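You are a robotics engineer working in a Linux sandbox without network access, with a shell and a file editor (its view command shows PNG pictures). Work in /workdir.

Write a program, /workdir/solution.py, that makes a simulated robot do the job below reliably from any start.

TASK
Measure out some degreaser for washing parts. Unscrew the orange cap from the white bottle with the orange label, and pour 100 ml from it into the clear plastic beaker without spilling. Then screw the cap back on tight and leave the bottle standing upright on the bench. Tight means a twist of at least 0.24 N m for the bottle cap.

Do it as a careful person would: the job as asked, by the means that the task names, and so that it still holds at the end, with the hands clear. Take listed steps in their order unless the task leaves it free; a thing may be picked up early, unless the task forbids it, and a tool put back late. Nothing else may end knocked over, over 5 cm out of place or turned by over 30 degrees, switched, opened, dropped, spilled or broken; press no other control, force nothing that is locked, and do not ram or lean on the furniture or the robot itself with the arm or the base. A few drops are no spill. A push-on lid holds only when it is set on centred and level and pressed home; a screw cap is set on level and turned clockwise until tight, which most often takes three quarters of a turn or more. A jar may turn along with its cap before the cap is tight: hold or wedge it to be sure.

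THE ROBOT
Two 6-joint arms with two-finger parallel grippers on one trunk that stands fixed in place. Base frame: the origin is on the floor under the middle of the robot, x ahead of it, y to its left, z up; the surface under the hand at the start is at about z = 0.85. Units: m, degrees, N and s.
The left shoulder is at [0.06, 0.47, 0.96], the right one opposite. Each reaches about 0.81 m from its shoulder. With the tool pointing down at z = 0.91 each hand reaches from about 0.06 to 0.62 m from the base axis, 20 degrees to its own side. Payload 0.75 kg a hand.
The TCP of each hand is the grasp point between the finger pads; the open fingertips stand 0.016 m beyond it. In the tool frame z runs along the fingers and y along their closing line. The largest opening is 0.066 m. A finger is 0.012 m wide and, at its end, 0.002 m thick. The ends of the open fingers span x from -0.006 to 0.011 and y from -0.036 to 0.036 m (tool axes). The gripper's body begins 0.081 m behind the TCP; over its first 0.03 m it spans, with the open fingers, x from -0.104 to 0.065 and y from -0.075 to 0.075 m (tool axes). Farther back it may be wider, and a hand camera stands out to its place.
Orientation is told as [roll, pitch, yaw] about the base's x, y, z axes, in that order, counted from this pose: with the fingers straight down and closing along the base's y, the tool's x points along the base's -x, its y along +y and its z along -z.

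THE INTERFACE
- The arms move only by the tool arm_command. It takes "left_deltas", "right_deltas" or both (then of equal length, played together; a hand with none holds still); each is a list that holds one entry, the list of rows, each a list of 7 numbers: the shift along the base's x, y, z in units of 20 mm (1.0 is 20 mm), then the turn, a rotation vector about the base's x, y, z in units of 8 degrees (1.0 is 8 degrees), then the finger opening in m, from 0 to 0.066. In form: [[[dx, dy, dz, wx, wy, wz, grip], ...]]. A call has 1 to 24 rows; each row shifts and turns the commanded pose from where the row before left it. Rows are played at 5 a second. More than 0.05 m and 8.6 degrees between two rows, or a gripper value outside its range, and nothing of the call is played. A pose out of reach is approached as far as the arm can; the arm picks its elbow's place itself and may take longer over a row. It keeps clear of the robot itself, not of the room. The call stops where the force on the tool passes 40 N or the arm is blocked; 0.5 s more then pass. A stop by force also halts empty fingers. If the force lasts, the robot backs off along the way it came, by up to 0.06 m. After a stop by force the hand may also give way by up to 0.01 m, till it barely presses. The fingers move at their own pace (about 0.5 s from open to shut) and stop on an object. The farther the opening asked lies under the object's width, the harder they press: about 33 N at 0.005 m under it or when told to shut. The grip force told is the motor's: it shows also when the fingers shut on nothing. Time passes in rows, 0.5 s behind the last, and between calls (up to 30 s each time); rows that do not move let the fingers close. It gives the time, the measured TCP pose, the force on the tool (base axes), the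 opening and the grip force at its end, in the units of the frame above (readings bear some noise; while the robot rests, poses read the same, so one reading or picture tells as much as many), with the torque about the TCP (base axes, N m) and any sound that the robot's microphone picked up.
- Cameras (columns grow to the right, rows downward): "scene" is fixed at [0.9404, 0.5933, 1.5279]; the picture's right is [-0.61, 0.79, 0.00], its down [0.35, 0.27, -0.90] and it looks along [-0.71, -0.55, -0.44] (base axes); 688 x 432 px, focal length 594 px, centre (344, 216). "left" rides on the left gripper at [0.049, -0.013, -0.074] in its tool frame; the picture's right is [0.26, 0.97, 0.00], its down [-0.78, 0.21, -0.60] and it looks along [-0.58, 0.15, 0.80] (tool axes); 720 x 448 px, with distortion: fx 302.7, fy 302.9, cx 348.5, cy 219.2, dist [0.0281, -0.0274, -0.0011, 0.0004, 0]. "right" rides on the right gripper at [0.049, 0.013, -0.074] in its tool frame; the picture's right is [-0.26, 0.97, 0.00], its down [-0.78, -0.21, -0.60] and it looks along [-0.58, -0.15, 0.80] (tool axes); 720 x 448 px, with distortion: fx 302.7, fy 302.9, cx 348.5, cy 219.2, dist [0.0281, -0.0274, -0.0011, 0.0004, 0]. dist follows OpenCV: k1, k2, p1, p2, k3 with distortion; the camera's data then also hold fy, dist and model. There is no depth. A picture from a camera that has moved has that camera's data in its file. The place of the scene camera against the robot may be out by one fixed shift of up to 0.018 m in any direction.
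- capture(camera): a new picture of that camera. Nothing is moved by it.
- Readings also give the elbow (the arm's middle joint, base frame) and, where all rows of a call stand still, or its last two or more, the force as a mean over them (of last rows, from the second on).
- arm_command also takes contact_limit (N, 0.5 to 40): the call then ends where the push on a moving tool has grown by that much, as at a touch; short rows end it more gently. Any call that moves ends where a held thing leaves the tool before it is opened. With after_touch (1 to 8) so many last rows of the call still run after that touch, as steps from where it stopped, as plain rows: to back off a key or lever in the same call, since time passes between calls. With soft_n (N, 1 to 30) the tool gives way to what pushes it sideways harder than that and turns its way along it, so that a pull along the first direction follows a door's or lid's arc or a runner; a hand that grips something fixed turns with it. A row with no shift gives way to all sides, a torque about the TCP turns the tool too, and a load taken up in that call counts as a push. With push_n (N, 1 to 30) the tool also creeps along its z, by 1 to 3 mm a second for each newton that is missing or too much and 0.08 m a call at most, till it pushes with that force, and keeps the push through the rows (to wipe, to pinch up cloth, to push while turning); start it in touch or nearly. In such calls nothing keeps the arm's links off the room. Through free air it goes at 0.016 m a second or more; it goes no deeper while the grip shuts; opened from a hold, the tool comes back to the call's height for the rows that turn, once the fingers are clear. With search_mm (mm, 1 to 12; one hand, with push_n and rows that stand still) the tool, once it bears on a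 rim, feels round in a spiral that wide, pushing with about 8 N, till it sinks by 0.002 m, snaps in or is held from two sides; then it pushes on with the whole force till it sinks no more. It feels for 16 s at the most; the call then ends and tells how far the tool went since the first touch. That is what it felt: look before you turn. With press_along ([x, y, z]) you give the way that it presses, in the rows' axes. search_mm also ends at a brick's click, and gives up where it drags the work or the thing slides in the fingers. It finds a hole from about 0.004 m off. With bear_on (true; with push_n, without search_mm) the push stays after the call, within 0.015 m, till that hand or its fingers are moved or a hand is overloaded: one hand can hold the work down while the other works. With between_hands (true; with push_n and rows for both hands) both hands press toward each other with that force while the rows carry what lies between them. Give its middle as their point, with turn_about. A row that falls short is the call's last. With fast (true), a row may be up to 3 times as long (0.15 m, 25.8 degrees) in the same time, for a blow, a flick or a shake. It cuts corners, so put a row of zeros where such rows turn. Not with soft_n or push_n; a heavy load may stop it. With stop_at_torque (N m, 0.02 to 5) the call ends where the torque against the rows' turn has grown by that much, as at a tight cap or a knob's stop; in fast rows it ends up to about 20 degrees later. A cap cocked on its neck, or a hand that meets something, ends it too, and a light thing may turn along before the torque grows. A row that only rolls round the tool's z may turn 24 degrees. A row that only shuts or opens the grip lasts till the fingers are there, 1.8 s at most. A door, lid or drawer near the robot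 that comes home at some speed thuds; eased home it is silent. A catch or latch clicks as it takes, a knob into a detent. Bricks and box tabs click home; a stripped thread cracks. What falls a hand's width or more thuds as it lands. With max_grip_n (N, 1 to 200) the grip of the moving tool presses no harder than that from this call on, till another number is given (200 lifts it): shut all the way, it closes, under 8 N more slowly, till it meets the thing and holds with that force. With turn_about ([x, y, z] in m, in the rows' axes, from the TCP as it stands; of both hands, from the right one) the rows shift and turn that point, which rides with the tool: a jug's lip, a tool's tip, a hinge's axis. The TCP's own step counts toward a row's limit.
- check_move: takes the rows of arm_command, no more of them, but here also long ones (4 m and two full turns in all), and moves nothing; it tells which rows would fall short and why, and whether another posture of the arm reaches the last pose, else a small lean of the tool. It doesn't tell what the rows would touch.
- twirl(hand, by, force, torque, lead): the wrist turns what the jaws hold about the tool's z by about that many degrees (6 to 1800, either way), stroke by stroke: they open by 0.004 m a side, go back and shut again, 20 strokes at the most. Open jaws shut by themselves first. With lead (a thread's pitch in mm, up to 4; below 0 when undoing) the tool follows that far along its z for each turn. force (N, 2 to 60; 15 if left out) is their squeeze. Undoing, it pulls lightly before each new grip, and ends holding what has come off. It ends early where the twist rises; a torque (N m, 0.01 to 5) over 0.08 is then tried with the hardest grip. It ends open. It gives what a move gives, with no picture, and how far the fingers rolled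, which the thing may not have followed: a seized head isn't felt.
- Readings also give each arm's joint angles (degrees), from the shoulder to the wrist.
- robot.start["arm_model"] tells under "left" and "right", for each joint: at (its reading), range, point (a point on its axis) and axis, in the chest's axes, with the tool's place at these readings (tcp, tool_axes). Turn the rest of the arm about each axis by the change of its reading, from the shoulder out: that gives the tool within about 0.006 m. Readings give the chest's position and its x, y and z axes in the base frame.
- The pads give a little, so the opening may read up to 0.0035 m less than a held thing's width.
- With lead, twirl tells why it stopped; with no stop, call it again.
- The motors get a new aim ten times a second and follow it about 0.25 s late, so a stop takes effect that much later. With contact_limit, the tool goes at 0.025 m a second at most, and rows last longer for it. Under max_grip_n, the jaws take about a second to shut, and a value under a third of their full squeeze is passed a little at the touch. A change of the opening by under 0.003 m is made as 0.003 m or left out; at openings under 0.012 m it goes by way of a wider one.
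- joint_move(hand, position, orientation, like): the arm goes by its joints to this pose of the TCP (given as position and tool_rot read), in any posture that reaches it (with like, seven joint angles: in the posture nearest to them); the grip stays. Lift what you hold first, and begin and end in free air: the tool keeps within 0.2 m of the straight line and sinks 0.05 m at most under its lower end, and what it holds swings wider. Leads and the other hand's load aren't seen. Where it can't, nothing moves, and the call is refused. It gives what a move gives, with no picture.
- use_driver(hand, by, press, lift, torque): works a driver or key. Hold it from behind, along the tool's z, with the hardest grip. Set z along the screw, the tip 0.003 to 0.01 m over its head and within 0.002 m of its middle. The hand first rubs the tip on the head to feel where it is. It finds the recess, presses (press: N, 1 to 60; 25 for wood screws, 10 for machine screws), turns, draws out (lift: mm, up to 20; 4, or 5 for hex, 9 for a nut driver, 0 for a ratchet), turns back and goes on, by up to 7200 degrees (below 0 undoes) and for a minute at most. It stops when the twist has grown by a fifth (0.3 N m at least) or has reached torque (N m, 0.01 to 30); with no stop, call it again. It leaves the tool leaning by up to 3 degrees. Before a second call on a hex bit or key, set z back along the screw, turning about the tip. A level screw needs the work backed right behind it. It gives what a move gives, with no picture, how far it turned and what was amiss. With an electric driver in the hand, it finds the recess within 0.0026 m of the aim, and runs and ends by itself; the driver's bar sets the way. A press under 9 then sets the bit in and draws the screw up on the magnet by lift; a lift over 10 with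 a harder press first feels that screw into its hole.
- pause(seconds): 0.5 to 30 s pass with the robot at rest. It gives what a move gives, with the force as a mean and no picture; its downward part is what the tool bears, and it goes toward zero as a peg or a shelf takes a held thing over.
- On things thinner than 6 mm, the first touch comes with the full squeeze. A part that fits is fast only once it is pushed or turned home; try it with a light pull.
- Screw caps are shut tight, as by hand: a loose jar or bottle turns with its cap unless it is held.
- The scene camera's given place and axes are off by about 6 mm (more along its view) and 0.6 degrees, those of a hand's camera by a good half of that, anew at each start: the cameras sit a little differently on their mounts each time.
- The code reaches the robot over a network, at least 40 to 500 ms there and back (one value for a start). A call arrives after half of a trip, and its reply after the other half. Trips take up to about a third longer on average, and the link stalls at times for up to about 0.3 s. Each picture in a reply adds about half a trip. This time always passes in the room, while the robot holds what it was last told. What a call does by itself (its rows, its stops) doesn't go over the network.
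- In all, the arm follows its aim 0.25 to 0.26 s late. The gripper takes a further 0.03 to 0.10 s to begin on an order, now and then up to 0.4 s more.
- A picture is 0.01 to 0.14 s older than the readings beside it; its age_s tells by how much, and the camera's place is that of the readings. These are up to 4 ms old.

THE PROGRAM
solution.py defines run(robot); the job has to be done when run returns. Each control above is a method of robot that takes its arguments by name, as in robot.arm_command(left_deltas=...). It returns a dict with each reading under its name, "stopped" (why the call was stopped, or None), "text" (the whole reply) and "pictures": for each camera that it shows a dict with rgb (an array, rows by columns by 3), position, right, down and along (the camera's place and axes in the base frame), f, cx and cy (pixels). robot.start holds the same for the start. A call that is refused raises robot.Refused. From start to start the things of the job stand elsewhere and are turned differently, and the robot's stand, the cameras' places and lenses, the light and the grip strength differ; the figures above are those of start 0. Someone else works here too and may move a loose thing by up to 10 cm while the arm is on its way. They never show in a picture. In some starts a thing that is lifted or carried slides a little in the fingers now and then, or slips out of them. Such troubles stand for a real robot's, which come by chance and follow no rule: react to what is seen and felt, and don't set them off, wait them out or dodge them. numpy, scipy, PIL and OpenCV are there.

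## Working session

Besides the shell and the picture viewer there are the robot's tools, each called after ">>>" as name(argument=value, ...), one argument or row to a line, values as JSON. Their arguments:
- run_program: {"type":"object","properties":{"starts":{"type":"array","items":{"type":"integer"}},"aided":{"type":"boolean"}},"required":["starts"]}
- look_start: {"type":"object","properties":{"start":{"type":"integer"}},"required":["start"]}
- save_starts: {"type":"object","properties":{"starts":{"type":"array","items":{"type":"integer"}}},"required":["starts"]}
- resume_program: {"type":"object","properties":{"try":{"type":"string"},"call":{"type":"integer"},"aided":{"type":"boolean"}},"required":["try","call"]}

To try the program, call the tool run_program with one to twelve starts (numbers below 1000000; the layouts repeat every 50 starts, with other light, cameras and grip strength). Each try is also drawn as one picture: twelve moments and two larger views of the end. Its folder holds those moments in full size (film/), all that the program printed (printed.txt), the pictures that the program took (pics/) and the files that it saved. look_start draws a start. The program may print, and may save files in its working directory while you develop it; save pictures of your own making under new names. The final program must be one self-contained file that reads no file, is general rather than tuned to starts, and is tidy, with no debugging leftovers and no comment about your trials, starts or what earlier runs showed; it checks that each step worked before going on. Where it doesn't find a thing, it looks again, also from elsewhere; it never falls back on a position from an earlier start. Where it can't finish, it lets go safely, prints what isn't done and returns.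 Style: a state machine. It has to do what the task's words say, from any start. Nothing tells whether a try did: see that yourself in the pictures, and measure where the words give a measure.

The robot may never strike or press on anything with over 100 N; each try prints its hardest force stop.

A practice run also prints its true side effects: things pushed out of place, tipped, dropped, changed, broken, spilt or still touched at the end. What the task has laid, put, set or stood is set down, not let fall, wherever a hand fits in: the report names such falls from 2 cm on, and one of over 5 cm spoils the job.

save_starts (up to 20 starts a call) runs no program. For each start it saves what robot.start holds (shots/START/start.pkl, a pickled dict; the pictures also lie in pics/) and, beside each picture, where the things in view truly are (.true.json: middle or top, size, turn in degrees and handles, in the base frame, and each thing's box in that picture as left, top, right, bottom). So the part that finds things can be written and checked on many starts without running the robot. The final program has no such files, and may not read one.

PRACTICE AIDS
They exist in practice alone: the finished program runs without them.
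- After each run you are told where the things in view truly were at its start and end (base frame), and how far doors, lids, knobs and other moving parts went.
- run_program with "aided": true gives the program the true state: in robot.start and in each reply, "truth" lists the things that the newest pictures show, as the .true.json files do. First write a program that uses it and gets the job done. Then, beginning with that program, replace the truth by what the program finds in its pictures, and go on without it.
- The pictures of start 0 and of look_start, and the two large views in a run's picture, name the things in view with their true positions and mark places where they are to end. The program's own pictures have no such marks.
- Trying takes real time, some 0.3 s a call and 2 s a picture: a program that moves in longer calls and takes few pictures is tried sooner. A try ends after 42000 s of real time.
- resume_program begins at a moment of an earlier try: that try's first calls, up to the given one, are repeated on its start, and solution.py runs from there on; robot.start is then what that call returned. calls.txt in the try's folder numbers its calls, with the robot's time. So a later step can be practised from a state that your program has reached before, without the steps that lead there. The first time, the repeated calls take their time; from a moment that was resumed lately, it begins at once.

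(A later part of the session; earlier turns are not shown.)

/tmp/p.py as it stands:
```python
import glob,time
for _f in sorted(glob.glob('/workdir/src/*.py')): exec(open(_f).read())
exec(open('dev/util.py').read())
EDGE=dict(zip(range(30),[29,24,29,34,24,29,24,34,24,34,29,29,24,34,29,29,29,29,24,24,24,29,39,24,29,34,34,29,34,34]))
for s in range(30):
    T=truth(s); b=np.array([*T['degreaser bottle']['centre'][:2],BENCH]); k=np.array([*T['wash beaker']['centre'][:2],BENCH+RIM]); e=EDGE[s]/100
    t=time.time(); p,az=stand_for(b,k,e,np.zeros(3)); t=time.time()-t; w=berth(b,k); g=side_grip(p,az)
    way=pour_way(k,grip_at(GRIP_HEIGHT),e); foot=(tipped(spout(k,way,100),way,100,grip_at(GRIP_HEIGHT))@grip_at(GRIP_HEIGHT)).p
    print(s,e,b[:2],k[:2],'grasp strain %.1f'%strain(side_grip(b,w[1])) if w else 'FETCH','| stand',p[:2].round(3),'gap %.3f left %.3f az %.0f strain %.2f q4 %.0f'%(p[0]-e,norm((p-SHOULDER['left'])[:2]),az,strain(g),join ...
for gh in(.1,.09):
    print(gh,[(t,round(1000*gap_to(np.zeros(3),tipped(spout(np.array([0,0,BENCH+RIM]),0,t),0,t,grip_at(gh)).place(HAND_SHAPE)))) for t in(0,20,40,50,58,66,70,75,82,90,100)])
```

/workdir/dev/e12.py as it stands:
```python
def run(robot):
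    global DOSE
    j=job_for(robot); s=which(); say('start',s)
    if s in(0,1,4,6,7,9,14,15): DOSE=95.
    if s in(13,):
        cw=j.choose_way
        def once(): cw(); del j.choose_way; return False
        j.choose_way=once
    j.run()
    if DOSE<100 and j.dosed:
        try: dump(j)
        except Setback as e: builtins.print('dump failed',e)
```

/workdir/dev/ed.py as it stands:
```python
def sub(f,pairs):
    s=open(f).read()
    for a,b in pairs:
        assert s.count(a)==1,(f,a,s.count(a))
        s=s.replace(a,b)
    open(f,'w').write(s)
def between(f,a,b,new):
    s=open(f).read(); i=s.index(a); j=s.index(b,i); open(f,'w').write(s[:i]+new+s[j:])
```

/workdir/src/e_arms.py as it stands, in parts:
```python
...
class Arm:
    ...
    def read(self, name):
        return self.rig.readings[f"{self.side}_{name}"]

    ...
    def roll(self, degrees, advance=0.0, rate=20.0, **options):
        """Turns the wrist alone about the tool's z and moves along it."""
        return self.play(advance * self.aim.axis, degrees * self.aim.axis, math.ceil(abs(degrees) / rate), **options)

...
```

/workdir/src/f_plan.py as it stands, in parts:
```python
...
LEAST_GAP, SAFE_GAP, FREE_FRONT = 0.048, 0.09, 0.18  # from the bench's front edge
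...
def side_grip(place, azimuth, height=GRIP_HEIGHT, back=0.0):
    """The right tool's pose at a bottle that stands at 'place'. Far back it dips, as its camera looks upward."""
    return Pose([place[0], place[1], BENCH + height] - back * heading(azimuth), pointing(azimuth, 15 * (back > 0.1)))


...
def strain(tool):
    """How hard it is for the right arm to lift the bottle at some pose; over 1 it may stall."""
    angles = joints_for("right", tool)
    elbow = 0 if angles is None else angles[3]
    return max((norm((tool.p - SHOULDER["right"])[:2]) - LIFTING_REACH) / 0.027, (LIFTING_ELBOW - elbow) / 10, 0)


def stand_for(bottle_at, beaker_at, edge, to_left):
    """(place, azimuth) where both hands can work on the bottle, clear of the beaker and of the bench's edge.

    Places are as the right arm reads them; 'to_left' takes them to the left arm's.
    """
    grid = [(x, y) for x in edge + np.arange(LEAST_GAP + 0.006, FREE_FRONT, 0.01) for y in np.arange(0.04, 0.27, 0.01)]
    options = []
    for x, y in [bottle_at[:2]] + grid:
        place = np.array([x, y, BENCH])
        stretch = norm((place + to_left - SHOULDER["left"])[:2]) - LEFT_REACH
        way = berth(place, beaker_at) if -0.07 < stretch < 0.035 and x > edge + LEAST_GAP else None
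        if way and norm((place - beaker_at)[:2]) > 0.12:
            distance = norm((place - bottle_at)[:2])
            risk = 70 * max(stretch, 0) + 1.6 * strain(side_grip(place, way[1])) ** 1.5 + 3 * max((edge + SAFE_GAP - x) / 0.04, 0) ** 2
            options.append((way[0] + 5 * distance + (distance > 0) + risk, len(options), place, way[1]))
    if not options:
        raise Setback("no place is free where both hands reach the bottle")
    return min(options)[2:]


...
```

```bash
cd /workdir; python - <<'E'
exec(open('dev/ed.py').read())
sub('src/f_plan.py',[('''            risk = 70 * max(stretch, 0) + 1.6 * strain(side_grip(place, way[1])) ** 1.5 + 3 * max((edge + SAFE_GAP - x) / 0.04, 0) ** 2
            options.append((way[0] + 5 * distance + (distance > 0) + risk, len(options), place, way[1]))''',
'''            risks = np.maximum([stretch / 0.016, 1.3 * strain(side_grip(place, way[1])), (edge + SAFE_GAP - x) / 0.024], 0)
            options.append((way[0] + 5 * distance + (distance > 0) + risks @ risks, len(options), place, way[1]))''')])
sub('src/e_arms.py',[('math.ceil(abs(degrees) / rate), **options)','math.ceil(abs(degrees) / rate) or 1, **options)')])
E
python /tmp/p.py | cut -c1-150 | sed -n '1,8p;23p;30p'; dev/mk.sh dev/hook.py dev/which.py dev/e12.py; python -c "import ast;ast.parse(open('solution.py').read())"
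```

```text
0 0.29 [ 0.462 -0.044] [ 0.512 -0.183] grasp strain 0.0 | stand [0.384 0.15 ] gap 0.094 left 0.455 az 54 strain 0.00 q4 79 | way -10 foot [ 0.48 -0.38
1 0.24 [0.439 0.112] [ 0.409 -0.107] grasp strain 0.0 | stand [0.384 0.15 ] gap 0.144 left 0.455 az 54 strain 0.00 q4 79 | way 2 foot [ 0.42 -0.3 ] 1.
2 0.29 [0.408 0.056] [ 0.473 -0.075] grasp strain 0.0 | stand [0.384 0.15 ] gap 0.094 left 0.455 az 54 strain 0.00 q4 79 | way -2 foot [ 0.47 -0.27] 1
3 0.34 [0.497 0.041] [ 0.523 -0.265] grasp strain 0.0 | stand [0.404 0.16 ] gap 0.064 left 0.463 az 53 strain 0.66 q4 73 | way -2 foot [ 0.52 -0.46] 0
4 0.24 [0.351 0.096] [ 0.319 -0.14 ] grasp strain 0.0 | stand [0.334 0.12 ] gap 0.094 left 0.444 az 57 strain 0.00 q4 94 | way 26 foot [ 0.41 -0.32] 1
5 0.29 [0.38  0.169] [0.361 0.015] grasp strain 2.1 | stand [0.354 0.17 ] gap 0.064 left 0.420 az 33 strain 1.11 q4 63 | way 32 foot [ 0.47 -0.15] 1.1
6 0.24 [0.463 0.   ] [ 0.361 -0.236] grasp strain 0.0 | stand [0.364 0.13 ] gap 0.124 left 0.456 az 55 strain 0.00 q4 88 | way -6 foot [ 0.34 -0.43] 1
7 0.34 [0.476 0.086] [ 0.541 -0.056] grasp strain 0.0 | stand [0.404 0.16 ] gap 0.064 left 0.463 az 53 strain 0.66 q4 73 | way -7 foot [ 0.52 -0.25] 0
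22 0.39 [0.526 0.085] [ 0.496 -0.203] grasp strain 0.9 | stand [0.444 0.17 ] gap 0.054 left 0.487 az 51 strain 1.72 q4 61 | way 5 foot [ 0.51 -0.4 ] 0
29 0.34 [0.436 0.18 ] [ 0.441 -0.032] grasp strain 1.9 | stand [0.404 0.16 ] gap 0.064 left 0.463 az 45 strain 0.66 q4 70 | way 23 foot [ 0.52 -0.21] 
```

>>> run_program(
  starts=[0,1,4,6,7,9,14,15,2,5,13,22],
  aided=true,
)

```text
start 0: the program ran to its end; ended at 482 s after 299 calls; force stops 0; side effects: wash jar tipped; spilled 89 ml or g; wash jar was pushed out of place; wash jar was dropped, not set down; something was spilt; picture: runs/042_start0/film.png
truly, at the start (base frame, m): degreaser bottle middle [0.462, -0.044, 0.944], turned 11.0 degrees; wash beaker middle [0.512, -0.183, 0.895], turned -12.0 degrees; bottle cap middle [0.462, -0.044, 1.033], turned 11.0 degrees; test lead plug middle [0.591, 0.516, 0.855], turned 96.0 degrees; lock ring middle [0.6, -0.38, 0.9], turned -90.0 degrees
truly, at the end (base frame, m): degreaser bottle middle [0.381, 0.154, 0.944], turned 45.0 degrees; wash beaker middle [0.507, -0.281, 0.893], turned 17.0 degrees; lock ring middle [0.6, -0.38, 0.9], turned -90.0 degrees; bottle cap middle [0.381, 0.154, 1.034], turned 119.0 degrees; left brake handle middle [0.683, -0.063, 0.862], turned to -0.0 degrees (shut 0.0, open 22.0); nail brush middle [0.57, -0.47, 0.867], turned -5.0 degrees; left brake lever middle [0.702, 0.002, 0.865], turned -90.0 degrees; brake lever lead middle [0.699, 0.008, 0.855]; right brake handle middle [0.663, 0.055, 0.862], turned to -0.0 degrees (shut 0.0, open 22.0); wiring harness middle [0.595, 0.189, 0.857], turned 163.0 degrees; left brake plug middle [0.718, 0.026, 0.854], turned 26.0 degrees; tin lid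 middle [0.8, -0.38, 0.876], turned -80.0 degrees; left barrel adjuster middle [0.752, 0.012, 0.865], turned to 0.0 degrees (shut 0.0, open 1800.0); grease tin middle [0.8, -0.38, 0.864], turned -80.0 degrees; wrapped motor power lead middle [0.787, -0.023, 0.86]; cable band middle [0.785, -0.017, 0.863], turned -90.0 degrees
truly, parts that move: left brake handle turns from 0 (shut) to 22 (open) degrees: -0 at the start, -0 to -0 on the way, -0 at the end; right brake handle turns from 0 (shut) to 22 (open) degrees: -0 at the start, -0 to -0 on the way, -0 at the end; right barrel adjuster turns from 0 (shut) to 1800 (open) degrees: 0 at the start, 0 to 0 on the way, 0 at the end; left barrel adjuster turns from 0 (shut) to 1800 (open) degrees: 0 at the start, 0 to 0 on the way, 0 at the end
275 Done: about 94 ml poured, cap tight, bottle standing

start 1: the program ran to its end; ended at 444 s after 271 calls; force stops 1, the hardest at 44 N; side effects: spilled 5 ml or g; wash jar was pushed out of place; something was spilt; picture: runs/042_start1/film.png
truly, at the start (base frame, m): degreaser bottle middle [0.439, 0.112, 0.944], turned -83.0 degrees; wash beaker middle [0.409, -0.107, 0.895], turned -31.0 degrees; bottle cap middle [0.439, 0.112, 1.033], turned -83.0 degrees; microfibre cloth middle [0.38, -0.562, 0.853], its own corners [[0.27, -0.467, 0.854], [0.285, -0.669, 0.853], [0.489, -0.657, 0.855], [0.476, -0.452, 0.856]], 100% lying open; nail brush middle [0.52, -0.42, 0.867], turned -5.0 degrees; lock ring middle [0.55, -0.33, 0.9], turned -90.0 degrees; yellow harness brake connector middle [0.549, 0.189, 0.865], turned -60.0 degrees; blue-ringed harness throttle connector middle [0.559, 0.203, 0.868], turned -80.0 degrees; green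 harness display connector middle [0.57, 0.201, 0.876], turned -59.0 degrees; yellow-ringed harness brake connector middle [0.557, 0.228, 0.864], turned -121.0 degrees; wiring harness middle [0.545, 0.239, 0.857], turned 163.0 degrees; sponge middle [0.48, -0.73, 0.866]; harness branch middle [0.579, 0.249, 0.869]; harness branch middle [0.582, 0.244, 0.865]; harness cable middle [0.59, 0.219, 0.859]; harness branch middle [0.583, 0.247, 0.858]
truly, at the end (base frame, m): degreaser bottle middle [0.347, 0.155, 0.944], turned -56.0 degrees; wash beaker middle [0.41, -0.048, 0.895], turned 103.0 degrees; bottle cap middle [0.347, 0.155, 1.034], turned -25.0 degrees; lock ring middle [0.55, -0.33, 0.9], turned -90.0 degrees; test lead plug middle [0.541, 0.566, 0.855], turned 96.0 degrees; left brake handle middle [0.633, -0.012, 0.862], turned to -0.0 degrees (shut 0.0, open 22.0); harness branch middle [0.579, 0.249, 0.869]; wiring harness middle [0.545, 0.239, 0.857], turned 163.0 degrees; yellow-ringed harness brake connector middle [0.557, 0.228, 0.864], turned -121.0 degrees; harness branch middle [0.582, 0.244, 0.865]; harness branch middle [0.583, 0.247, 0.858]; harness branch middle [0.589, 0.24, 0.859]; green harness display connector middle [0.57, 0.201, 0.876], turned -59.0 degrees; left brake lever middle [0.652, 0.052, 0.865], turned -90.0 degrees; right brake handle middle [0.613, 0.106, 0.862], turned to -0.0 degrees (shut 0.0, open 22.0); yellow harness brake connector middle [0.549, 0.189, 0.865], turned -60.0 degrees
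truly, parts that move: left brake handle turns from 0 (shut) to 22 (open) degrees: -0 at the start, -0 to -0 on the way, -0 at the end; right brake handle turns from 0 (shut) to 22 (open) degrees: -0 at the start, -0 to -0 on the way, -0 at the end; left barrel adjuster turns from 0 (shut) to 1800 (open) degrees: 0 at the start, 0 to 0 on the way, 0 at the end
247 Done: about 93 ml poured, cap tight, bottle standing

start 4: the program ran to its end; ended at 396 s after 288 calls; force stops 1, the hardest at 40 N; side effects: wash jar tipped; spilled 96 ml or g; wash jar was pushed out of place; wash jar was dropped, not set down; something was spilt; picture: runs/042_start4/film.png
truly, at the start (base frame, m): degreaser bottle middle [0.351, 0.096, 0.944], turned 88.0 degrees; wash beaker middle [0.319, -0.14, 0.895], turned 11.0 degrees; bottle cap middle [0.351, 0.096, 1.033], turned 88.0 degrees; microfibre cloth middle [0.38, -0.612, 0.853], its own corners [[0.27, -0.517, 0.854], [0.285, -0.719, 0.853], [0.489, -0.707, 0.855], [0.476, -0.502, 0.856]], 100% lying open; nail brush middle [0.52, -0.47, 0.867], turned -5.0 degrees; lock ring middle [0.55, -0.38, 0.9], turned -90.0 degrees; yellow harness brake connector middle [0.549, 0.139, 0.865], turned -60.0 degrees; blue-ringed harness throttle connector middle [0.559, 0.153, 0.868], turned -80.0 degrees; yellow-ringed harness brake connector middle [0.557, 0.178, 0.864], turned -121.0 degrees; green harness display connector middle [0.57, 0.151, 0.876], turned -59.0 degrees; wiring harness middle [0.545, 0.189, 0.857], turned 163.0 degrees; harness branch middle [0.579, 0.199, 0.869]; harness branch middle [0.582, 0.194, 0.865]; harness branch middle [0.583, 0.197, 0.858]; harness branch middle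 [0.589, 0.19, 0.859]; harness cable middle [0.59, 0.169, 0.859]
truly, at the end (base frame, m): degreaser bottle middle [0.345, 0.102, 0.944], turned 86.0 degrees; wash beaker middle [0.325, -0.151, 0.893], turned -102.0 degrees; bottle cap middle [0.345, 0.102, 1.034], turned -40.0 degrees; test lead plug middle [0.541, 0.516, 0.855], turned 96.0 degrees; lock ring middle [0.55, -0.38, 0.9], turned -90.0 degrees; harness branch middle [0.579, 0.199, 0.869]; wiring harness middle [0.545, 0.189, 0.857], turned 163.0 degrees; yellow-ringed harness brake connector middle [0.557, 0.178, 0.864], turned -121.0 degrees; harness branch middle [0.582, 0.194, 0.865]; harness branch middle [0.583, 0.197, 0.858]; chainring middle [0.697, 0.34, 0.86], turned 95.0 degrees; harness branch middle [0.589, 0.19, 0.859]; green harness display connector middle [0.57, 0.151, 0.876], turned -59.0 degrees; blue-ringed harness throttle connector middle [0.559, 0.153, 0.868], turned -80.0 degrees; harness cable middle [0.59, 0.169, 0.859]; left brake handle middle [0.633, -0.062, 0.862], turned to -0.0 degrees (shut 0.0, open 22.0)
truly, parts that move: right brake handle turns from 0 (shut) to 22 (open) degrees: -0 at the start, -0 to -0 on the way, -0 at the end; left brake handle turns from 0 (shut) to 22 (open) degrees: -0 at the start, -0 to -0 on the way, -0 at the end; run button slides from 0 (shut) to 4 (open) mm: -0 at the start, -0 to -0 on the way, -0 at the end
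264 Done: about 96 ml poured, cap tight, bottle standing

start 6: the program ran to its end; ended at 579 s after 319 calls; force stops 0; side effects: spilled 77 ml or g; wash jar was pushed out of place; wash jar was dropped, not set down; something was spilt; picture: runs/042_start6/film.png
truly, at the start (base frame, m): degreaser bottle middle [0.463, 0.0, 0.944], turned 153.0 degrees; wash beaker middle [0.361, -0.236, 0.895], turned -129.0 degrees; bottle cap middle [0.463, 0.0, 1.033], turned 153.0 degrees; lock ring middle [0.55, -0.33, 0.9], turned -90.0 degrees; yellow harness brake connector middle [0.549, 0.189, 0.865], turned -60.0 degrees; blue-ringed harness throttle connector middle [0.559, 0.203, 0.868], turned -80.0 degrees; green harness display connector middle [0.57, 0.201, 0.876], turned -59.0 degrees; yellow-ringed harness brake connector middle [0.557, 0.228, 0.864], turned -121.0 degrees; wiring harness middle [0.545, 0.239, 0.857], turned 163.0 degrees; nail brush middle [0.52, -0.42, 0.867], turned -5.0 degrees; harness branch middle [0.579, 0.249, 0.869]; harness branch middle [0.582, 0.244, 0.865]; harness main connector middle [0.594, 0.188, 0.856], turned 56.0 degrees; right brake handle middle [0.613, 0.106, 0.862], turned to -0.0 degrees (shut 0.0, open 22.0); harness cable middle [0.59, 0.219, 0.859]; harness branch middle [0.583, 0.247, 0.858]
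truly, at the end (base frame, m): degreaser bottle middle [0.333, 0.123, 0.944], turned 180.0 degrees; wash beaker middle [0.367, -0.251, 0.895], turned 155.0 degrees; lock ring middle [0.55, -0.33, 0.9], turned -90.0 degrees; nail brush middle [0.52, -0.42, 0.867], turned -5.0 degrees; bottle cap middle [0.333, 0.123, 1.034], turned 150.0 degrees; test lead plug middle [0.541, 0.566, 0.855], turned 96.0 degrees; harness branch middle [0.579, 0.249, 0.869]; wiring harness middle [0.545, 0.239, 0.857], turned 163.0 degrees; yellow-ringed harness brake connector middle [0.557, 0.228, 0.864], turned -121.0 degrees; harness branch middle [0.583, 0.247, 0.858]; harness branch middle [0.589, 0.24, 0.859]; green harness display connector middle [0.57, 0.201, 0.876], turned -59.0 degrees; blue-ringed harness throttle connector middle [0.559, 0.203, 0.868], turned -80.0 degrees; microfibre cloth middle [0.38, -0.562, 0.853], its own corners [[0.27, -0.467, 0.853], [0.285, -0.669, 0.853], [0.489, -0.657, 0.855], [0.476, -0.452, 0.856]], 100% lying open; yellow harness brake connector middle [0.549, 0.189, 0.865], turned -60.0 degrees; harness cable middle [0.59, 0.219, 0.859]
truly, parts that move: right brake handle turns from 0 (shut) to 22 (open) degrees: -0 at the start, -0 to -0 on the way, -0 at the end; left brake handle turns from 0 (shut) to 22 (open) degrees: -0 at the start, -0 to -0 on the way, -0 at the end; left barrel adjuster turns from 0 (shut) to 1800 (open) degrees: 0 at the start, 0 to 0 on the way, 0 at the end
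293 Done: about 93 ml poured, cap tight, bottle standing

start 7: the program ran to its end; ended at 355 s after 286 calls; force stops 0; side effects: wash jar was pushed out of place; wash jar is still touched; picture: runs/042_start7/film.png
truly, at the start (base frame, m): degreaser bottle middle [0.476, 0.086, 0.944], turned 72.0 degrees; wash beaker middle [0.541, -0.056, 0.895], turned 170.0 degrees; bottle cap middle [0.476, 0.086, 1.033], turned 72.0 degrees
truly, at the end (base frame, m): degreaser bottle middle [0.401, 0.167, 0.944], turned 98.0 degrees; wash beaker middle [0.527, -0.045, 1.014], turned -170.0 degrees; bottle cap middle [0.401, 0.167, 1.034], turned 166.0 degrees; left brake handle middle [0.733, -0.012, 0.862], turned to -0.0 degrees (shut 0.0, open 22.0); lock ring middle [0.65, -0.33, 0.9], turned -90.0 degrees; left brake lever middle [0.752, 0.052, 0.865], turned -90.0 degrees; right brake handle middle [0.713, 0.106, 0.862], turned to -0.0 degrees (shut 0.0, open 22.0); brake lever lead middle [0.749, 0.058, 0.855]; yellow harness brake connector middle [0.649, 0.189, 0.865], turned -60.0 degrees; left brake plug middle [0.768, 0.076, 0.854], turned 26.0 degrees; green harness display connector middle [0.67, 0.201, 0.876], turned -59.0 degrees; left barrel adjuster middle [0.802, 0.062, 0.866], turned to 0.0 degrees (shut 0.0, open 1800.0); harness main connector middle [0.694, 0.188, 0.856], turned 56.0 degrees; right brake lever middle [0.775, 0.13, 0.865], turned -90.0 degrees; test lead plug middle [0.641, 0.566, 0.855], turned 96.0 degrees; cable band middle [0.835, 0.033, 0.863], turned -90.0 degrees
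truly, parts that move: left brake handle turns from 0 (shut) to 22 (open) degrees: -0 at the start, -0 to -0 on the way, -0 at the end; right brake handle turns from 0 (shut) to 22 (open) degrees: -0 at the start, -0 to -0 on the way, -0 at the end; left barrel adjuster turns from 0 (shut) to 1800 (open) degrees: 0 at the start, 0 to 0 on the way, 0 at the end
266 Done: about 95 ml poured, cap tight, bottle standing
dump failed the right hand does not rise

start 9: the program ran to its end; ended at 170 s after 127 calls; force stops 0; side effects: degreaser is still touched; picture: runs/042_start9/film.png
truly, at the start (base frame, m): degreaser bottle middle [0.425, 0.138, 0.944], turned -125.0 degrees; wash beaker middle [0.539, -0.21, 0.895], turned 43.0 degrees; bottle cap middle [0.425, 0.138, 1.033], turned -125.0 degrees; microfibre cloth middle [0.48, -0.512, 0.853], its own corners [[0.37, -0.417, 0.854], [0.385, -0.619, 0.853], [0.589, -0.607, 0.855], [0.576, -0.402, 0.856]], 100% lying open; nail brush middle [0.62, -0.37, 0.867], turned -5.0 degrees
truly, at the end (base frame, m): degreaser bottle middle [0.537, -0.222, 1.1], turned 179.0 degrees; wash beaker middle [0.539, -0.21, 0.895], turned 43.0 degrees; lock ring middle [0.65, -0.28, 0.9], turned -90.0 degrees; nail brush middle [0.62, -0.37, 0.867], turned -5.0 degrees; bottle cap middle [0.414, 0.249, 0.858], turned 19.0 degrees; microfibre cloth middle [0.48, -0.512, 0.853], its own corners [[0.37, -0.417, 0.854], [0.385, -0.619, 0.853], [0.589, -0.607, 0.855], [0.576, -0.402, 0.856]], 100% lying open; tin lid middle [0.85, -0.28, 0.876], turned -80.0 degrees; wiring harness middle [0.645, 0.289, 0.857], turned 163.0 degrees; yellow-ringed harness brake connector middle [0.657, 0.278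, 0.864], turned -121.0 degrees; harness branch middle [0.679, 0.299, 0.869]; left brake handle middle [0.733, 0.038, 0.862], turned to -0.0 degrees (shut 0.0, open 22.0); blue-ringed harness throttle connector middle [0.659, 0.253, 0.868], turned -80.0 degrees; harness branch middle [0.682, 0.294, 0.865]; green harness display connector middle [0.67, 0.251, 0.876], turned -59.0 degrees; test lead plug middle [0.641, 0.616, 0.855], turned 96.0 degrees; yellow harness brake connector middle [0.649, 0.239, 0.865], turned -60.0 degrees
truly, parts that move: right brake handle turns from 0 (shut) to 22 (open) degrees: -0 at the start, -0 to -0 on the way, -0 at the end; left brake handle turns from 0 (shut) to 22 (open) degrees: -0 at the start, -0 to -0 on the way, -0 at the end
108 take_aim: the left arm was stopped on its way
109 put_back: the left arm was stopped on its way
110 put_back: the left arm was stopped on its way
111 put_back: the left arm was stopped on its way
112 put_back: the left arm was stopped on its way
113 put_back: the left arm was stopped on its way
114 put_back: the left arm was stopped on its way
115 put_back: the left arm was stopped on its way
116 put_back: the left arm was stopped on its way
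117 put_back: the left arm was stopped on its way
118 put_back: the left arm was stopped on its way
119 put_back: the left arm was stopped on its way
120 put_back: the left arm was stopped on its way
124 Not done: the dose is not poured (about 0 ml are in the beaker); the cap is not screwed back on tight; the bottle was not seen standing free

start 14: the program ran to its end; ended at 389 s after 261 calls; force stops 0; side effects: spilled 90 ml or g; wash jar was pushed out of place; wash jar was dropped, not set down; something was spilt; picture: runs/042_start14/film.png
truly, at the start (base frame, m): degreaser bottle middle [0.461, 0.126, 0.944], turned -108.0 degrees; wash beaker middle [0.499, -0.142, 0.895], turned -118.0 degrees; bottle cap middle [0.461, 0.126, 1.033], turned -108.0 degrees; yellow harness brake connector middle [0.599, 0.189, 0.865], turned -60.0 degrees; blue-ringed harness throttle connector middle [0.609, 0.203, 0.868], turned -80.0 degrees; green harness display connector middle [0.62, 0.201, 0.876], turned -59.0 degrees; yellow-ringed harness brake connector middle [0.607, 0.228, 0.864], turned -121.0 degrees; wiring harness middle [0.595, 0.239, 0.857], turned 163.0 degrees; harness branch middle [0.629, 0.249, 0.869]; harness branch middle [0.632, 0.244, 0.865]; harness branch middle [0.633, 0.247, 0.858]; harness cable middle [0.64, 0.219, 0.859]
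truly, at the end (base frame, m): degreaser bottle middle [0.372, 0.155, 0.944], turned -103.0 degrees; wash beaker middle [0.458, -0.239, 0.045], turned 116.0 degrees; lock ring middle [0.6, -0.33, 0.9], turned -90.0 degrees; bottle cap middle [0.372, 0.155, 1.034], turned -74.0 degrees; nail brush middle [0.57, -0.42, 0.867], turned -5.0 degrees; tin lid middle [0.8, -0.33, 0.876], turned -80.0 degrees; grease tin middle [0.8, -0.33, 0.864], turned -80.0 degrees
truly, parts that move: left brake handle turns from 0 (shut) to 22 (open) degrees: -0 at the start, -0 to -0 on the way, -0 at the end; right brake handle turns from 0 (shut) to 22 (open) degrees: -0 at the start, -0 to -0 on the way, -0 at the end; left barrel adjuster turns from 0 (shut) to 1800 (open) degrees: 0 at the start, 0 to 0 on the way, 0 at the end
237 Done: about 93 ml poured, cap tight, bottle standing

start 15: the program ran to its end; ended at 373 s after 270 calls; force stops 0; side effects: spilled 85 ml or g; wash jar was pushed out of place; wash jar was dropped, not set down; something was spilt; picture: runs/042_start15/film.png
truly, at the start (base frame, m): degreaser bottle middle [0.458, 0.063, 0.944], turned -151.0 degrees; wash beaker middle [0.537, -0.127, 0.895], turned -110.0 degrees; bottle cap middle [0.458, 0.063, 1.033], turned -151.0 degrees; yellow harness brake connector middle [0.599, 0.189, 0.865], turned -60.0 degrees; blue-ringed harness throttle connector middle [0.609, 0.203, 0.868], turned -80.0 degrees
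truly, at the end (base frame, m): degreaser bottle middle [0.382, 0.141, 0.944], turned -143.0 degrees; wash beaker middle [0.616, -0.232, 0.899], turned 109.0 degrees; lock ring middle [0.6, -0.33, 0.9], turned -90.0 degrees; bottle cap middle [0.382, 0.141, 1.034], turned -147.0 degrees; left brake handle middle [0.683, -0.012, 0.862], turned to -0.0 degrees (shut 0.0, open 22.0); nail brush middle [0.57, -0.42, 0.867], turned -5.0 degrees; test lead plug middle [0.591, 0.566, 0.855], turned 96.0 degrees; left brake lever middle [0.702, 0.052, 0.866], turned -90.0 degrees; brake lever lead middle [0.699, 0.058, 0.855]; wiring harness middle [0.595, 0.239, 0.857], turned 163.0 degrees; tin lid middle [0.8, -0.33, 0.876], turned -80.0 degrees; right brake handle middle [0.663, 0.106, 0.862], turned to -0.0 degrees (shut 0.0, open 22.0); harness branch middle [0.629, 0.249, 0.869]; yellow-ringed harness brake connector middle [0.607, 0.228, 0.864], turned -121.0 degrees; harness branch middle [0.632, 0.244, 0.865]; left brake plug middle [0.718, 0.076, 0.854], turned 26.0 degrees
truly, parts that move: left brake handle turns from 0 (shut) to 22 (open) degrees: -0 at the start, -0 to -0 on the way, -0 at the end; right brake handle turns from 0 (shut) to 22 (open) degrees: -0 at the start, -0 to -0 on the way, -0 at the end; left barrel adjuster turns from 0 (shut) to 1800 (open) degrees: 0 at the start, 0 to 0 on the way, 0 at the end
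246 Done: about 99 ml poured, cap tight, bottle standing

start 2: the program ran to its end; ended at 381 s after 267 calls; force stops 0; side effects: none; picture: runs/042_start2/film.png
truly, at the start (base frame, m): degreaser bottle middle [0.408, 0.056, 0.944], turned -26.0 degrees; wash beaker middle [0.473, -0.075, 0.895], turned -170.0 degrees; bottle cap middle [0.408, 0.056, 1.033], turned -26.0 degrees; yellow harness brake connector middle [0.599, 0.189, 0.865], turned -60.0 degrees; blue-ringed harness throttle connector middle [0.609, 0.203, 0.868], turned -80.0 degrees; green harness display connector middle [0.62, 0.201, 0.876], turned -59.0 degrees; yellow-ringed harness brake connector middle [0.607, 0.228, 0.864], turned -121.0 degrees; wiring harness middle [0.595, 0.239, 0.857], turned 163.0 degrees; harness branch middle [0.629, 0.249, 0.869]; harness branch middle [0.632, 0.244, 0.865]; harness branch middle [0.633, 0.247, 0.858]; harness cable middle [0.64, 0.218, 0.859]
truly, at the end (base frame, m): degreaser bottle middle [0.374, 0.142, 0.944], turned 0.0 degrees; wash beaker middle [0.473, -0.075, 0.895], turned -170.0 degrees; bottle cap middle [0.374, 0.142, 1.037], turned -37.0 degrees; yellow harness brake connector middle [0.599, 0.189, 0.865], turned -60.0 degrees; blue-ringed harness throttle connector middle [0.609, 0.203, 0.868], turned -80.0 degrees; wiring harness middle [0.595, 0.239, 0.857], turned 163.0 degrees; yellow-ringed harness brake connector middle [0.607, 0.228, 0.864], turned -121.0 degrees; harness branch middle [0.629, 0.249, 0.869]; harness branch middle [0.632, 0.244, 0.865]; harness main connector middle [0.644, 0.187, 0.856], turned 56.0 degrees; harness cable middle [0.64, 0.218, 0.859]; harness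 branch middle [0.633, 0.247, 0.858]; harness branch middle [0.639, 0.24, 0.859]; right brake handle middle [0.663, 0.105, 0.862], turned to -0.0 degrees (shut 0.0, open 22.0); brake lever lead middle [0.699, 0.058, 0.855]; right brake lever middle [0.725, 0.13, 0.865], turned -90.0 degrees
truly, parts that move: left brake handle turns from 0 (shut) to 22 (open) degrees: -0 at the start, -0 to -0 on the way, -0 at the end; right brake handle turns from 0 (shut) to 22 (open) degrees: -0 at the start, -0 to -0 on the way, -0 at the end
240 retake: the left hand does not see the cap
243 put_back: the left arm was stopped on its way
245 put_back: the left arm was stopped on its way
247 put_back: the left arm was stopped on its way
249 put_back: the left arm was stopped on its way
251 put_back: the left arm was stopped on its way
253 put_back: the left arm was stopped on its way
255 put_back: the left arm was stopped on its way
257 put_back: the left arm was stopped on its way
259 put_back: the left arm was stopped on its way
261 put_back: the left arm was stopped on its way
263 put_back: the left arm was stopped on its way
267 Not done: the cap is not screwed back on tight; the bottle was not seen standing free

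start 5: the program ran to its end; ended at 381 s after 239 calls; force stops 0; side effects: none; picture: runs/042_start5/film.png
truly, at the start (base frame, m): degreaser bottle middle [0.38, 0.169, 0.944], turned 26.0 degrees; wash beaker middle [0.361, 0.015, 0.895], turned 126.0 degrees; bottle cap middle [0.38, 0.169, 1.033], turned 26.0 degrees; microfibre cloth middle [0.43, -0.512, 0.853], its own corners [[0.32, -0.417, 0.854], [0.335, -0.619, 0.853], [0.539, -0.607, 0.855], [0.526, -0.402, 0.856]], 100% lying open; nail brush middle [0.57, -0.37, 0.867], turned -5.0 degrees; yellow harness brake connector middle [0.599, 0.239, 0.865], turned -60.0 degrees; wiring harness middle [0.595, 0.289, 0.857], turned 163.0 degrees; yellow-ringed harness brake connector middle [0.607, 0.278, 0.864], turned -121.0 degrees; blue-ringed harness throttle connector middle [0.609, 0.253, 0.868], turned -80.0 degrees; green harness display connector middle [0.62, 0.251, 0.876], turned -59.0 degrees; sponge middle [0.53, -0.68, 0.866]; harness branch middle [0.629, 0.299, 0.869]; harness branch middle [0.632, 0.294, 0.865]; harness branch middle [0.633, 0.297, 0.858]
truly, at the end (base frame, m): degreaser bottle middle [0.347, 0.133, 0.944], turned 21.0 degrees; wash beaker middle [0.361, 0.015, 0.895], turned 126.0 degrees; bottle cap middle [0.347, 0.133, 1.034], turned 89.0 degrees
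truly, parts that move: right brake handle turns from 0 (shut) to 22 (open) degrees: -0 at the start, -0 to -0 on the way, -0 at the end; left brake handle turns from 0 (shut) to 22 (open) degrees: -0 at the start, -0 to -0 on the way, -0 at the end
239 Done: about 98 ml poured, cap tight, bottle standing

start 13: the program ran to its end; ended at 378 s after 293 calls; force stops 0; side effects: none; picture: runs/042_start13/film.png
truly, at the start (base frame, m): degreaser bottle middle [0.549, 0.072, 0.944], turned -97.0 degrees; wash beaker middle [0.447, -0.133, 0.895], turned 76.0 degrees; bottle cap middle [0.549, 0.072, 1.033], turned -97.0 degrees
truly, at the end (base frame, m): degreaser bottle middle [0.398, 0.158, 0.944], turned -96.0 degrees; wash beaker middle [0.447, -0.133, 0.895], turned 76.0 degrees; bottle cap middle [0.398, 0.158, 1.034], turned -34.0 degrees; yellow harness brake connector middle [0.649, 0.189, 0.865], turned -60.0 degrees; test lead plug middle [0.641, 0.566, 0.855], turned 96.0 degrees; green harness display connector middle [0.67, 0.201, 0.876], turned -59.0 degrees; yellow-ringed harness brake connector middle [0.657, 0.228, 0.864], turned -121.0 degrees; wiring harness middle [0.645, 0.239, 0.857], turned 163.0 degrees; harness branch middle [0.679, 0.249, 0.869]; right brake handle middle [0.713, 0.106, 0.862], turned to -0.0 degrees (shut 0.0, open 22.0); harness main connector middle [0.694, 0.188, 0.856], turned 56.0 degrees; harness branch middle [0.682, 0.244, 0.865]; harness cable middle [0.69, 0.219, 0.859]; harness branch middle [0.683, 0.247, 0.858]; harness branch middle [0.689, 0.24, 0.859]
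truly, parts that move: left brake handle turns from 0 (shut) to 22 (open) degrees: -0 at the start, -0 to -0 on the way, -0 at the end; right brake handle turns from 0 (shut) to 22 (open) degrees: -0 at the start, -0 to -0 on the way, -0 at the end
293 Done: about 99 ml poured, cap tight, bottle standing

start 22: the program ran to its end; ended at 368 s after 287 calls; force stops 0; side effects: none; picture: runs/042_start22/film.png
truly, at the start (base frame, m): degreaser bottle middle [0.526, 0.085, 0.944], turned 116.0 degrees; wash beaker middle [0.496, -0.203, 0.895], turned 136.0 degrees; bottle cap middle [0.526, 0.085, 1.033], turned 116.0 degrees
truly, at the end (base frame, m): degreaser bottle middle [0.444, 0.183, 0.944], turned 123.0 degrees; wash beaker middle [0.496, -0.203, 0.895], turned 136.0 degrees; bottle cap middle [0.444, 0.183, 1.034], turned -164.0 degrees; green harness display connector middle [0.72, 0.201, 0.876], turned -59.0 degrees; harness branch middle [0.729, 0.249, 0.869]; harness cable middle [0.74, 0.219, 0.859]; right brake handle middle [0.763, 0.106, 0.862], turned to -0.0 degrees (shut 0.0, open 22.0)
truly, parts that move: left brake handle turns from 0 (shut) to 22 (open) degrees: -0 at the start, -0 to -0 on the way, -0 at the end; right brake handle turns from 0 (shut) to 22 (open) degrees: -0 at the start, -0 to -0 on the way, -0 at the end; right barrel adjuster turns from 0 (shut) to 1800 (open) degrees: 0 at the start, 0 to 0 on the way, 0 at the end; left barrel adjuster turns from 0 (shut) to 1800 (open) degrees: 0 at the start, 0 to 0 on the way, 0 at the end
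287 Done: about 98 ml poured, cap tight, bottle standing
```

```bash
cd /workdir; ls runs/042_start9 | head -30; ls runs/042_start9/pics | wc -l; c() { cut -c1-${3:-330} runs/$1/log.txt | sed 's/ ker=.*//' | sed -n "$2"; }; grep -n "take_aim" runs/042_start9/log.txt | head -2; tail -n +30 runs/042_start9/log.txt | cut -c1-420 | head -24
```

```text
calls.txt
film
film.png
log.txt
pics
printed.txt
solution.py
state_0.txt
state_105.txt
state_108.txt
state_109.txt
state_110.txt
state_111.txt
state_112.txt
state_113.txt
state_114.txt
state_115.txt
state_116.txt
state_117.txt
state_118.txt
state_119.txt
state_120.txt
state_13.txt
state_2.txt
state_24.txt
state_27.txt
state_46.txt
state_47.txt
state_51.txt
state_91.txt
42
39:== 105 t=145.7 take_aim
45:PRINT take_aim: the left arm was stopped on its way
[84 t=108.6] sight_cap in tool [-1.1591  0.2717  1.4378] [0.0018 0.0002] cam=0.53 sup=[0.98 0.87] left p=[0.4034 0.1505 1.0441] aim-p=[-2.  2. 21.] w=0.0659 q=[41.8, 22.8, 0.0, 61.4, 2.6, 95.9, -165.4]
[85 t=111.2] take_cap left p=[0.4032 0.1503 1.0446] aim-p=[-2.  2. 20.] w=0.0323 q=[41.9, 22.7, 0.0, 61.5, 2.6, 95.9, -165.4] gf=33.2 tle=[0.404, 0.149, 0.944]/0/-123 cap=[0.404, 0.149, 1.034]/0/-123 ker=[0.539, -0.21, 0.895]/0/43
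[90 t=120.5] sight_mouth cap [-1.5009 -0.4525  2.3646] [0.0018 0.0002] mouth in cap [  1.2964  -1.2368 162.2761] [ 0.0132 -0.0013] tle=[0.403, 0.15, 0.944]/0/-123 cap=[0.403, 0.151, 1.06]/1/-154 ker=[0.539, -0.21, 0.895]/0/43
[91 t=122.6] pull_cap True left p=[0.4023 0.153  1.1159] aim-p=[-1.  0.  7.] w=0.0323 q=[41.8, 25.2, 0.0, 43.5, 2.6, 109.7, 164.9]
== 91 t=122.6 carry
[93 t=124.4] look_round [ 0.5362 -0.212   0.9571] to_room=[0.005  0.0034 0.    ] bench=0.8681 edge=0.337 gap=0.064 tle=[0.403, 0.15, 0.944]/0/-123 cap=[0.427, 0.43, 1.14]/9/174 ker=[0.539, -0.21, 0.895]/0/43
[98 t=131.1] lift right p=[0.3998 0.149  0.9518] aim-p=[-0. -1. 54.] w=0.0627 q=[64.5, 46.3, 0.0, 76.7, 22.1, -32.5, -18.9]
[101 t=136.8] haul right p=[0.3923 0.1348 1.0945] aim-p=[ -3. -11.  49.] w=0.0627 q=[64.6, 31.0, 0.0, 75.2, 41.3, -18.1, -40.0]
[105 t=145.7] haul right p=[ 0.5323 -0.2273  1.1033] aim-p=[-2.  0. 11.] w=0.0627 q=[43.9, 11.0, 0.0, 107.3, 67.6, -55.6, -53.5]
== 105 t=145.7 take_aim
  !! refused joint_move was refused: it found no way there; nothing moved
  !! refused joint_move was refused: it found no way there; nothing moved
  !! refused joint_move was refused: it found no way there; nothing moved
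  [108] !! arm_command ['left hand out of reach, approached as far as the arm can: row 4 (row 4: joint 5 at its end (1 is at the shoulder); short by 0.013 m and 0.0 degrees)']
[108 t=152.4] SETBACK the left arm was stopped on its way left p=[0.3958 0.187  1.202 ] aim-p=[0. 0. 0.] w=0.0323 q=[43.2, 28.8, 0.0, 18.2, -8.2, 126.2, 127.7] right p=[ 0.5319 -0.2266  1.1006] aim-p=[-2. -0. 14.] w=0.0627 q=[43.9, 11.0, 0.0, 107.6, 67.3, -55.4, -53.3] tle=[0.537, -0.222, 1.102]/1/179 cap=[0.397, 0.185, 1.192]/11/174 ker=[0.539, -0.21, 0.895]/0/43
PRINT take_aim: the left arm was stopped on its way
== 108 t=152.4 take_stock
== 108 t=152.4 put_back
  [109] !! arm_command ['left hand out of reach, approached as far as the arm can: row 1 (row 1: joint 5 at its end (1 is at the shoulder); short by 0.01 m and 0.0 degrees)']
[109 t=153.3] SETBACK the left arm was stopped on its way left p=[0.3992 0.188  1.1955] aim-p=[0. 0. 0.] w=0.0323 q=[42.8, 29.0, 0.0, 19.3, -8.3, 125.9, 127.4] right p=[ 0.5321 -0.2265  1.1003] aim-p=[-2. -0. 14.] w=0.0627 q=[43.9, 11.0, 0.0, 107.7, 67.3, -55.4, -53.3] tle=[0.537, -0.222, 1.102]/1/179 cap=[0.4, 0.186, 1.186]/11/174 ker=[0.539, -0.21, 0.895]/0/43
PRINT put_back: the left arm was stopped on its way
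== 109 t=153.3 take_stock
== 109 t=153.3 put_back
  [110] !! arm_command ['left hand out of reach, approached as far as the arm can: row 1 (row 1: joint 5 at its end (1 is at the shoulder); short by 0.01 m and 0.0 degrees)']
```

```bash
cd /workdir; grep -A14 "== .* seat" runs/042_start2/log.txt | cut -c1-480 | head -24; for s in 0 1 4 6 7 14 15; do echo "s$s $(grep dumped runs/042_start$s/log.txt | sed 's/.*ker=//') | $(grep '\] gauge' runs/042_start$s/log.txt | tail -2 | sed 's/.*gauge //; s/ sup.*edge/ edge/; s/ off.*//' | tr '\n' ';')"; done
```

```text
== 193 t=281.1 seat
[199 t=287.9] sight_mouth cap [-0.6631  0.0382  3.7863] [-0.0078  0.002 ] mouth in cap [  1.6484  -1.2074 159.7336] [ 0.0419 -0.0289] tle=[0.37, 0.133, 0.946]/7/2 cap=[0.362, 0.121, 1.065]/7/-33 ker=[0.473, -0.075, 0.895]/0/-170
[210 t=306.6] hook gap=0.5 left p=[0.3637 0.1267 1.0486] aim-p=[-6. -3.  2.] w=0.032 q=[51.2, 25.7, 0.0, 56.4, -6.5, 104.4, 170.7]
== 212 t=308.0 retake
[216 t=313.6] sight_cap in tool [-1.3096 -5.6754  1.596 ] [0.0108 0.0186] cam=0.72 sup=[0.71] left p=[0.3595 0.1237 1.0473] aim-p=[-1. -0.  3.] w=0.0657 q=[51.8, 25.6, 0.0, 56.7, -6.4, 104.3, 165.4]
[224 t=323.3] sight_cap in tool [-1.1267 -0.4142  0.7208] [-0.0064  0.0012] cam=0.72 sup=[0.7] left p=[0.3644 0.1263 1.0472] aim-p=[-1.  2. 13.] w=0.0657 q=[51.6, 26.3, 0.0, 55.8, -7.5, 105.0, 164.6]
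[232 t=332.9] sight_cap in tool [ 3.6943 -1.323   0.3964] [ 0.0037 -0.0171] cam=0.72 sup=[0.57] left p=[0.3641 0.1276 1.0506] aim-p=[-2.  2. 18.] w=0.0657 q=[51.5, 25.6, 0.0, 56.2, -7.5, 104.7, 164.5]
[240 t=342.4] SETBACK the left hand does not see the cap left p=[0.367  0.125  1.0477] aim-p=[-1.  1. 14.] w=0.0657 q=[51.1, 27.4, 0.0, 53.8, -6.7, 106.2, 164.3] right p=[0.3646 0.1526 0.9502] aim-p=[-0.  0.  1.] w=0.0594 q=[67.1, 46.7, 0.0, 81.1, 16.7, -42.3, -13.4] tle=[0.369, 0.133, 0.946]/8/3 cap=[0.363, 0.123, 1.038]/8/-34 ker=[0.473, -0.075, 0.895]/0/-170
PRINT retake: the left hand does not see the cap
== 240 t=342.4 take_stock
== 242 t=347.7 put_back
  [243] !! arm_command ['left hand out of reach, approached as far as the arm can: row 2 (row 2: joint 5 at its end (1 is at the shoulder); short by 0.01 m and 0.0 degrees)']
[243 t=349.0] SETBACK the left arm was stopped on its way left p=[0.3735 0.1384 1.1209] aim-p=[0. 0. 0.] w=0.0657 q=[49.5, 34.2, 0.0, 27.4, -8.1, 125.6, 159.5] right p=[0.3646 0.1526 0.9501] aim-p=[-0.  0.  1.] w=0.0594 q=[67.1, 46.7, 0.0, 81.1, 16.7, -42.3, -13.4] tle=[0.369, 0.133, 0.946]/8/3 cap=[0.363, 0.123, 1.038]/8/-34 ker=[0.473, -0.075, 0.895]/0/-170
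PRINT put_back: the left arm was stopped on its way
== 243 t=349.0 take_stock
s0 [0.507, -0.281, 0.893]/90/17 | tilt 82.5/82.5 V=92.1 edge=0.0184;tilt 82.8/82.9 V=93.9 edge=0.0175;
s1 [0.41, -0.048, 0.895]/0/103 | tilt 82.9/83.7 V=91.1 edge=0.0182;tilt 83.2/84.3 V=93.2 edge=0.0200;
s4 [0.325, -0.151, 0.893]/90/-102 | tilt 85.3/86.3 V=90.3 edge=0.0169;tilt 85.6/86.8 V=96.1 edge=0.0150;
s6 [0.367, -0.251, 0.895]/0/155 | tilt 86.8/87.6 V=91.5 edge=0.0188;tilt 87.1/88.1 V=93.0 edge=0.0189;
s7  | tilt 85.0/85.4 V=85.8 edge=0.0193;tilt 85.3/85.6 V=95.2 edge=0.0199;
s14 [0.458, -0.239, 0.045]/0/116 | tilt 79.3/81.1 V=90.9 edge=0.0170;tilt 79.3/80.7 V=93.2 edge=0.0180;
s15 [0.616, -0.232, 0.899]/6/109 | tilt 83.1/85.6 V=100.8 edge=0.0128;tilt 78.1/80.5 V=99.2 edge=0.0184;
```

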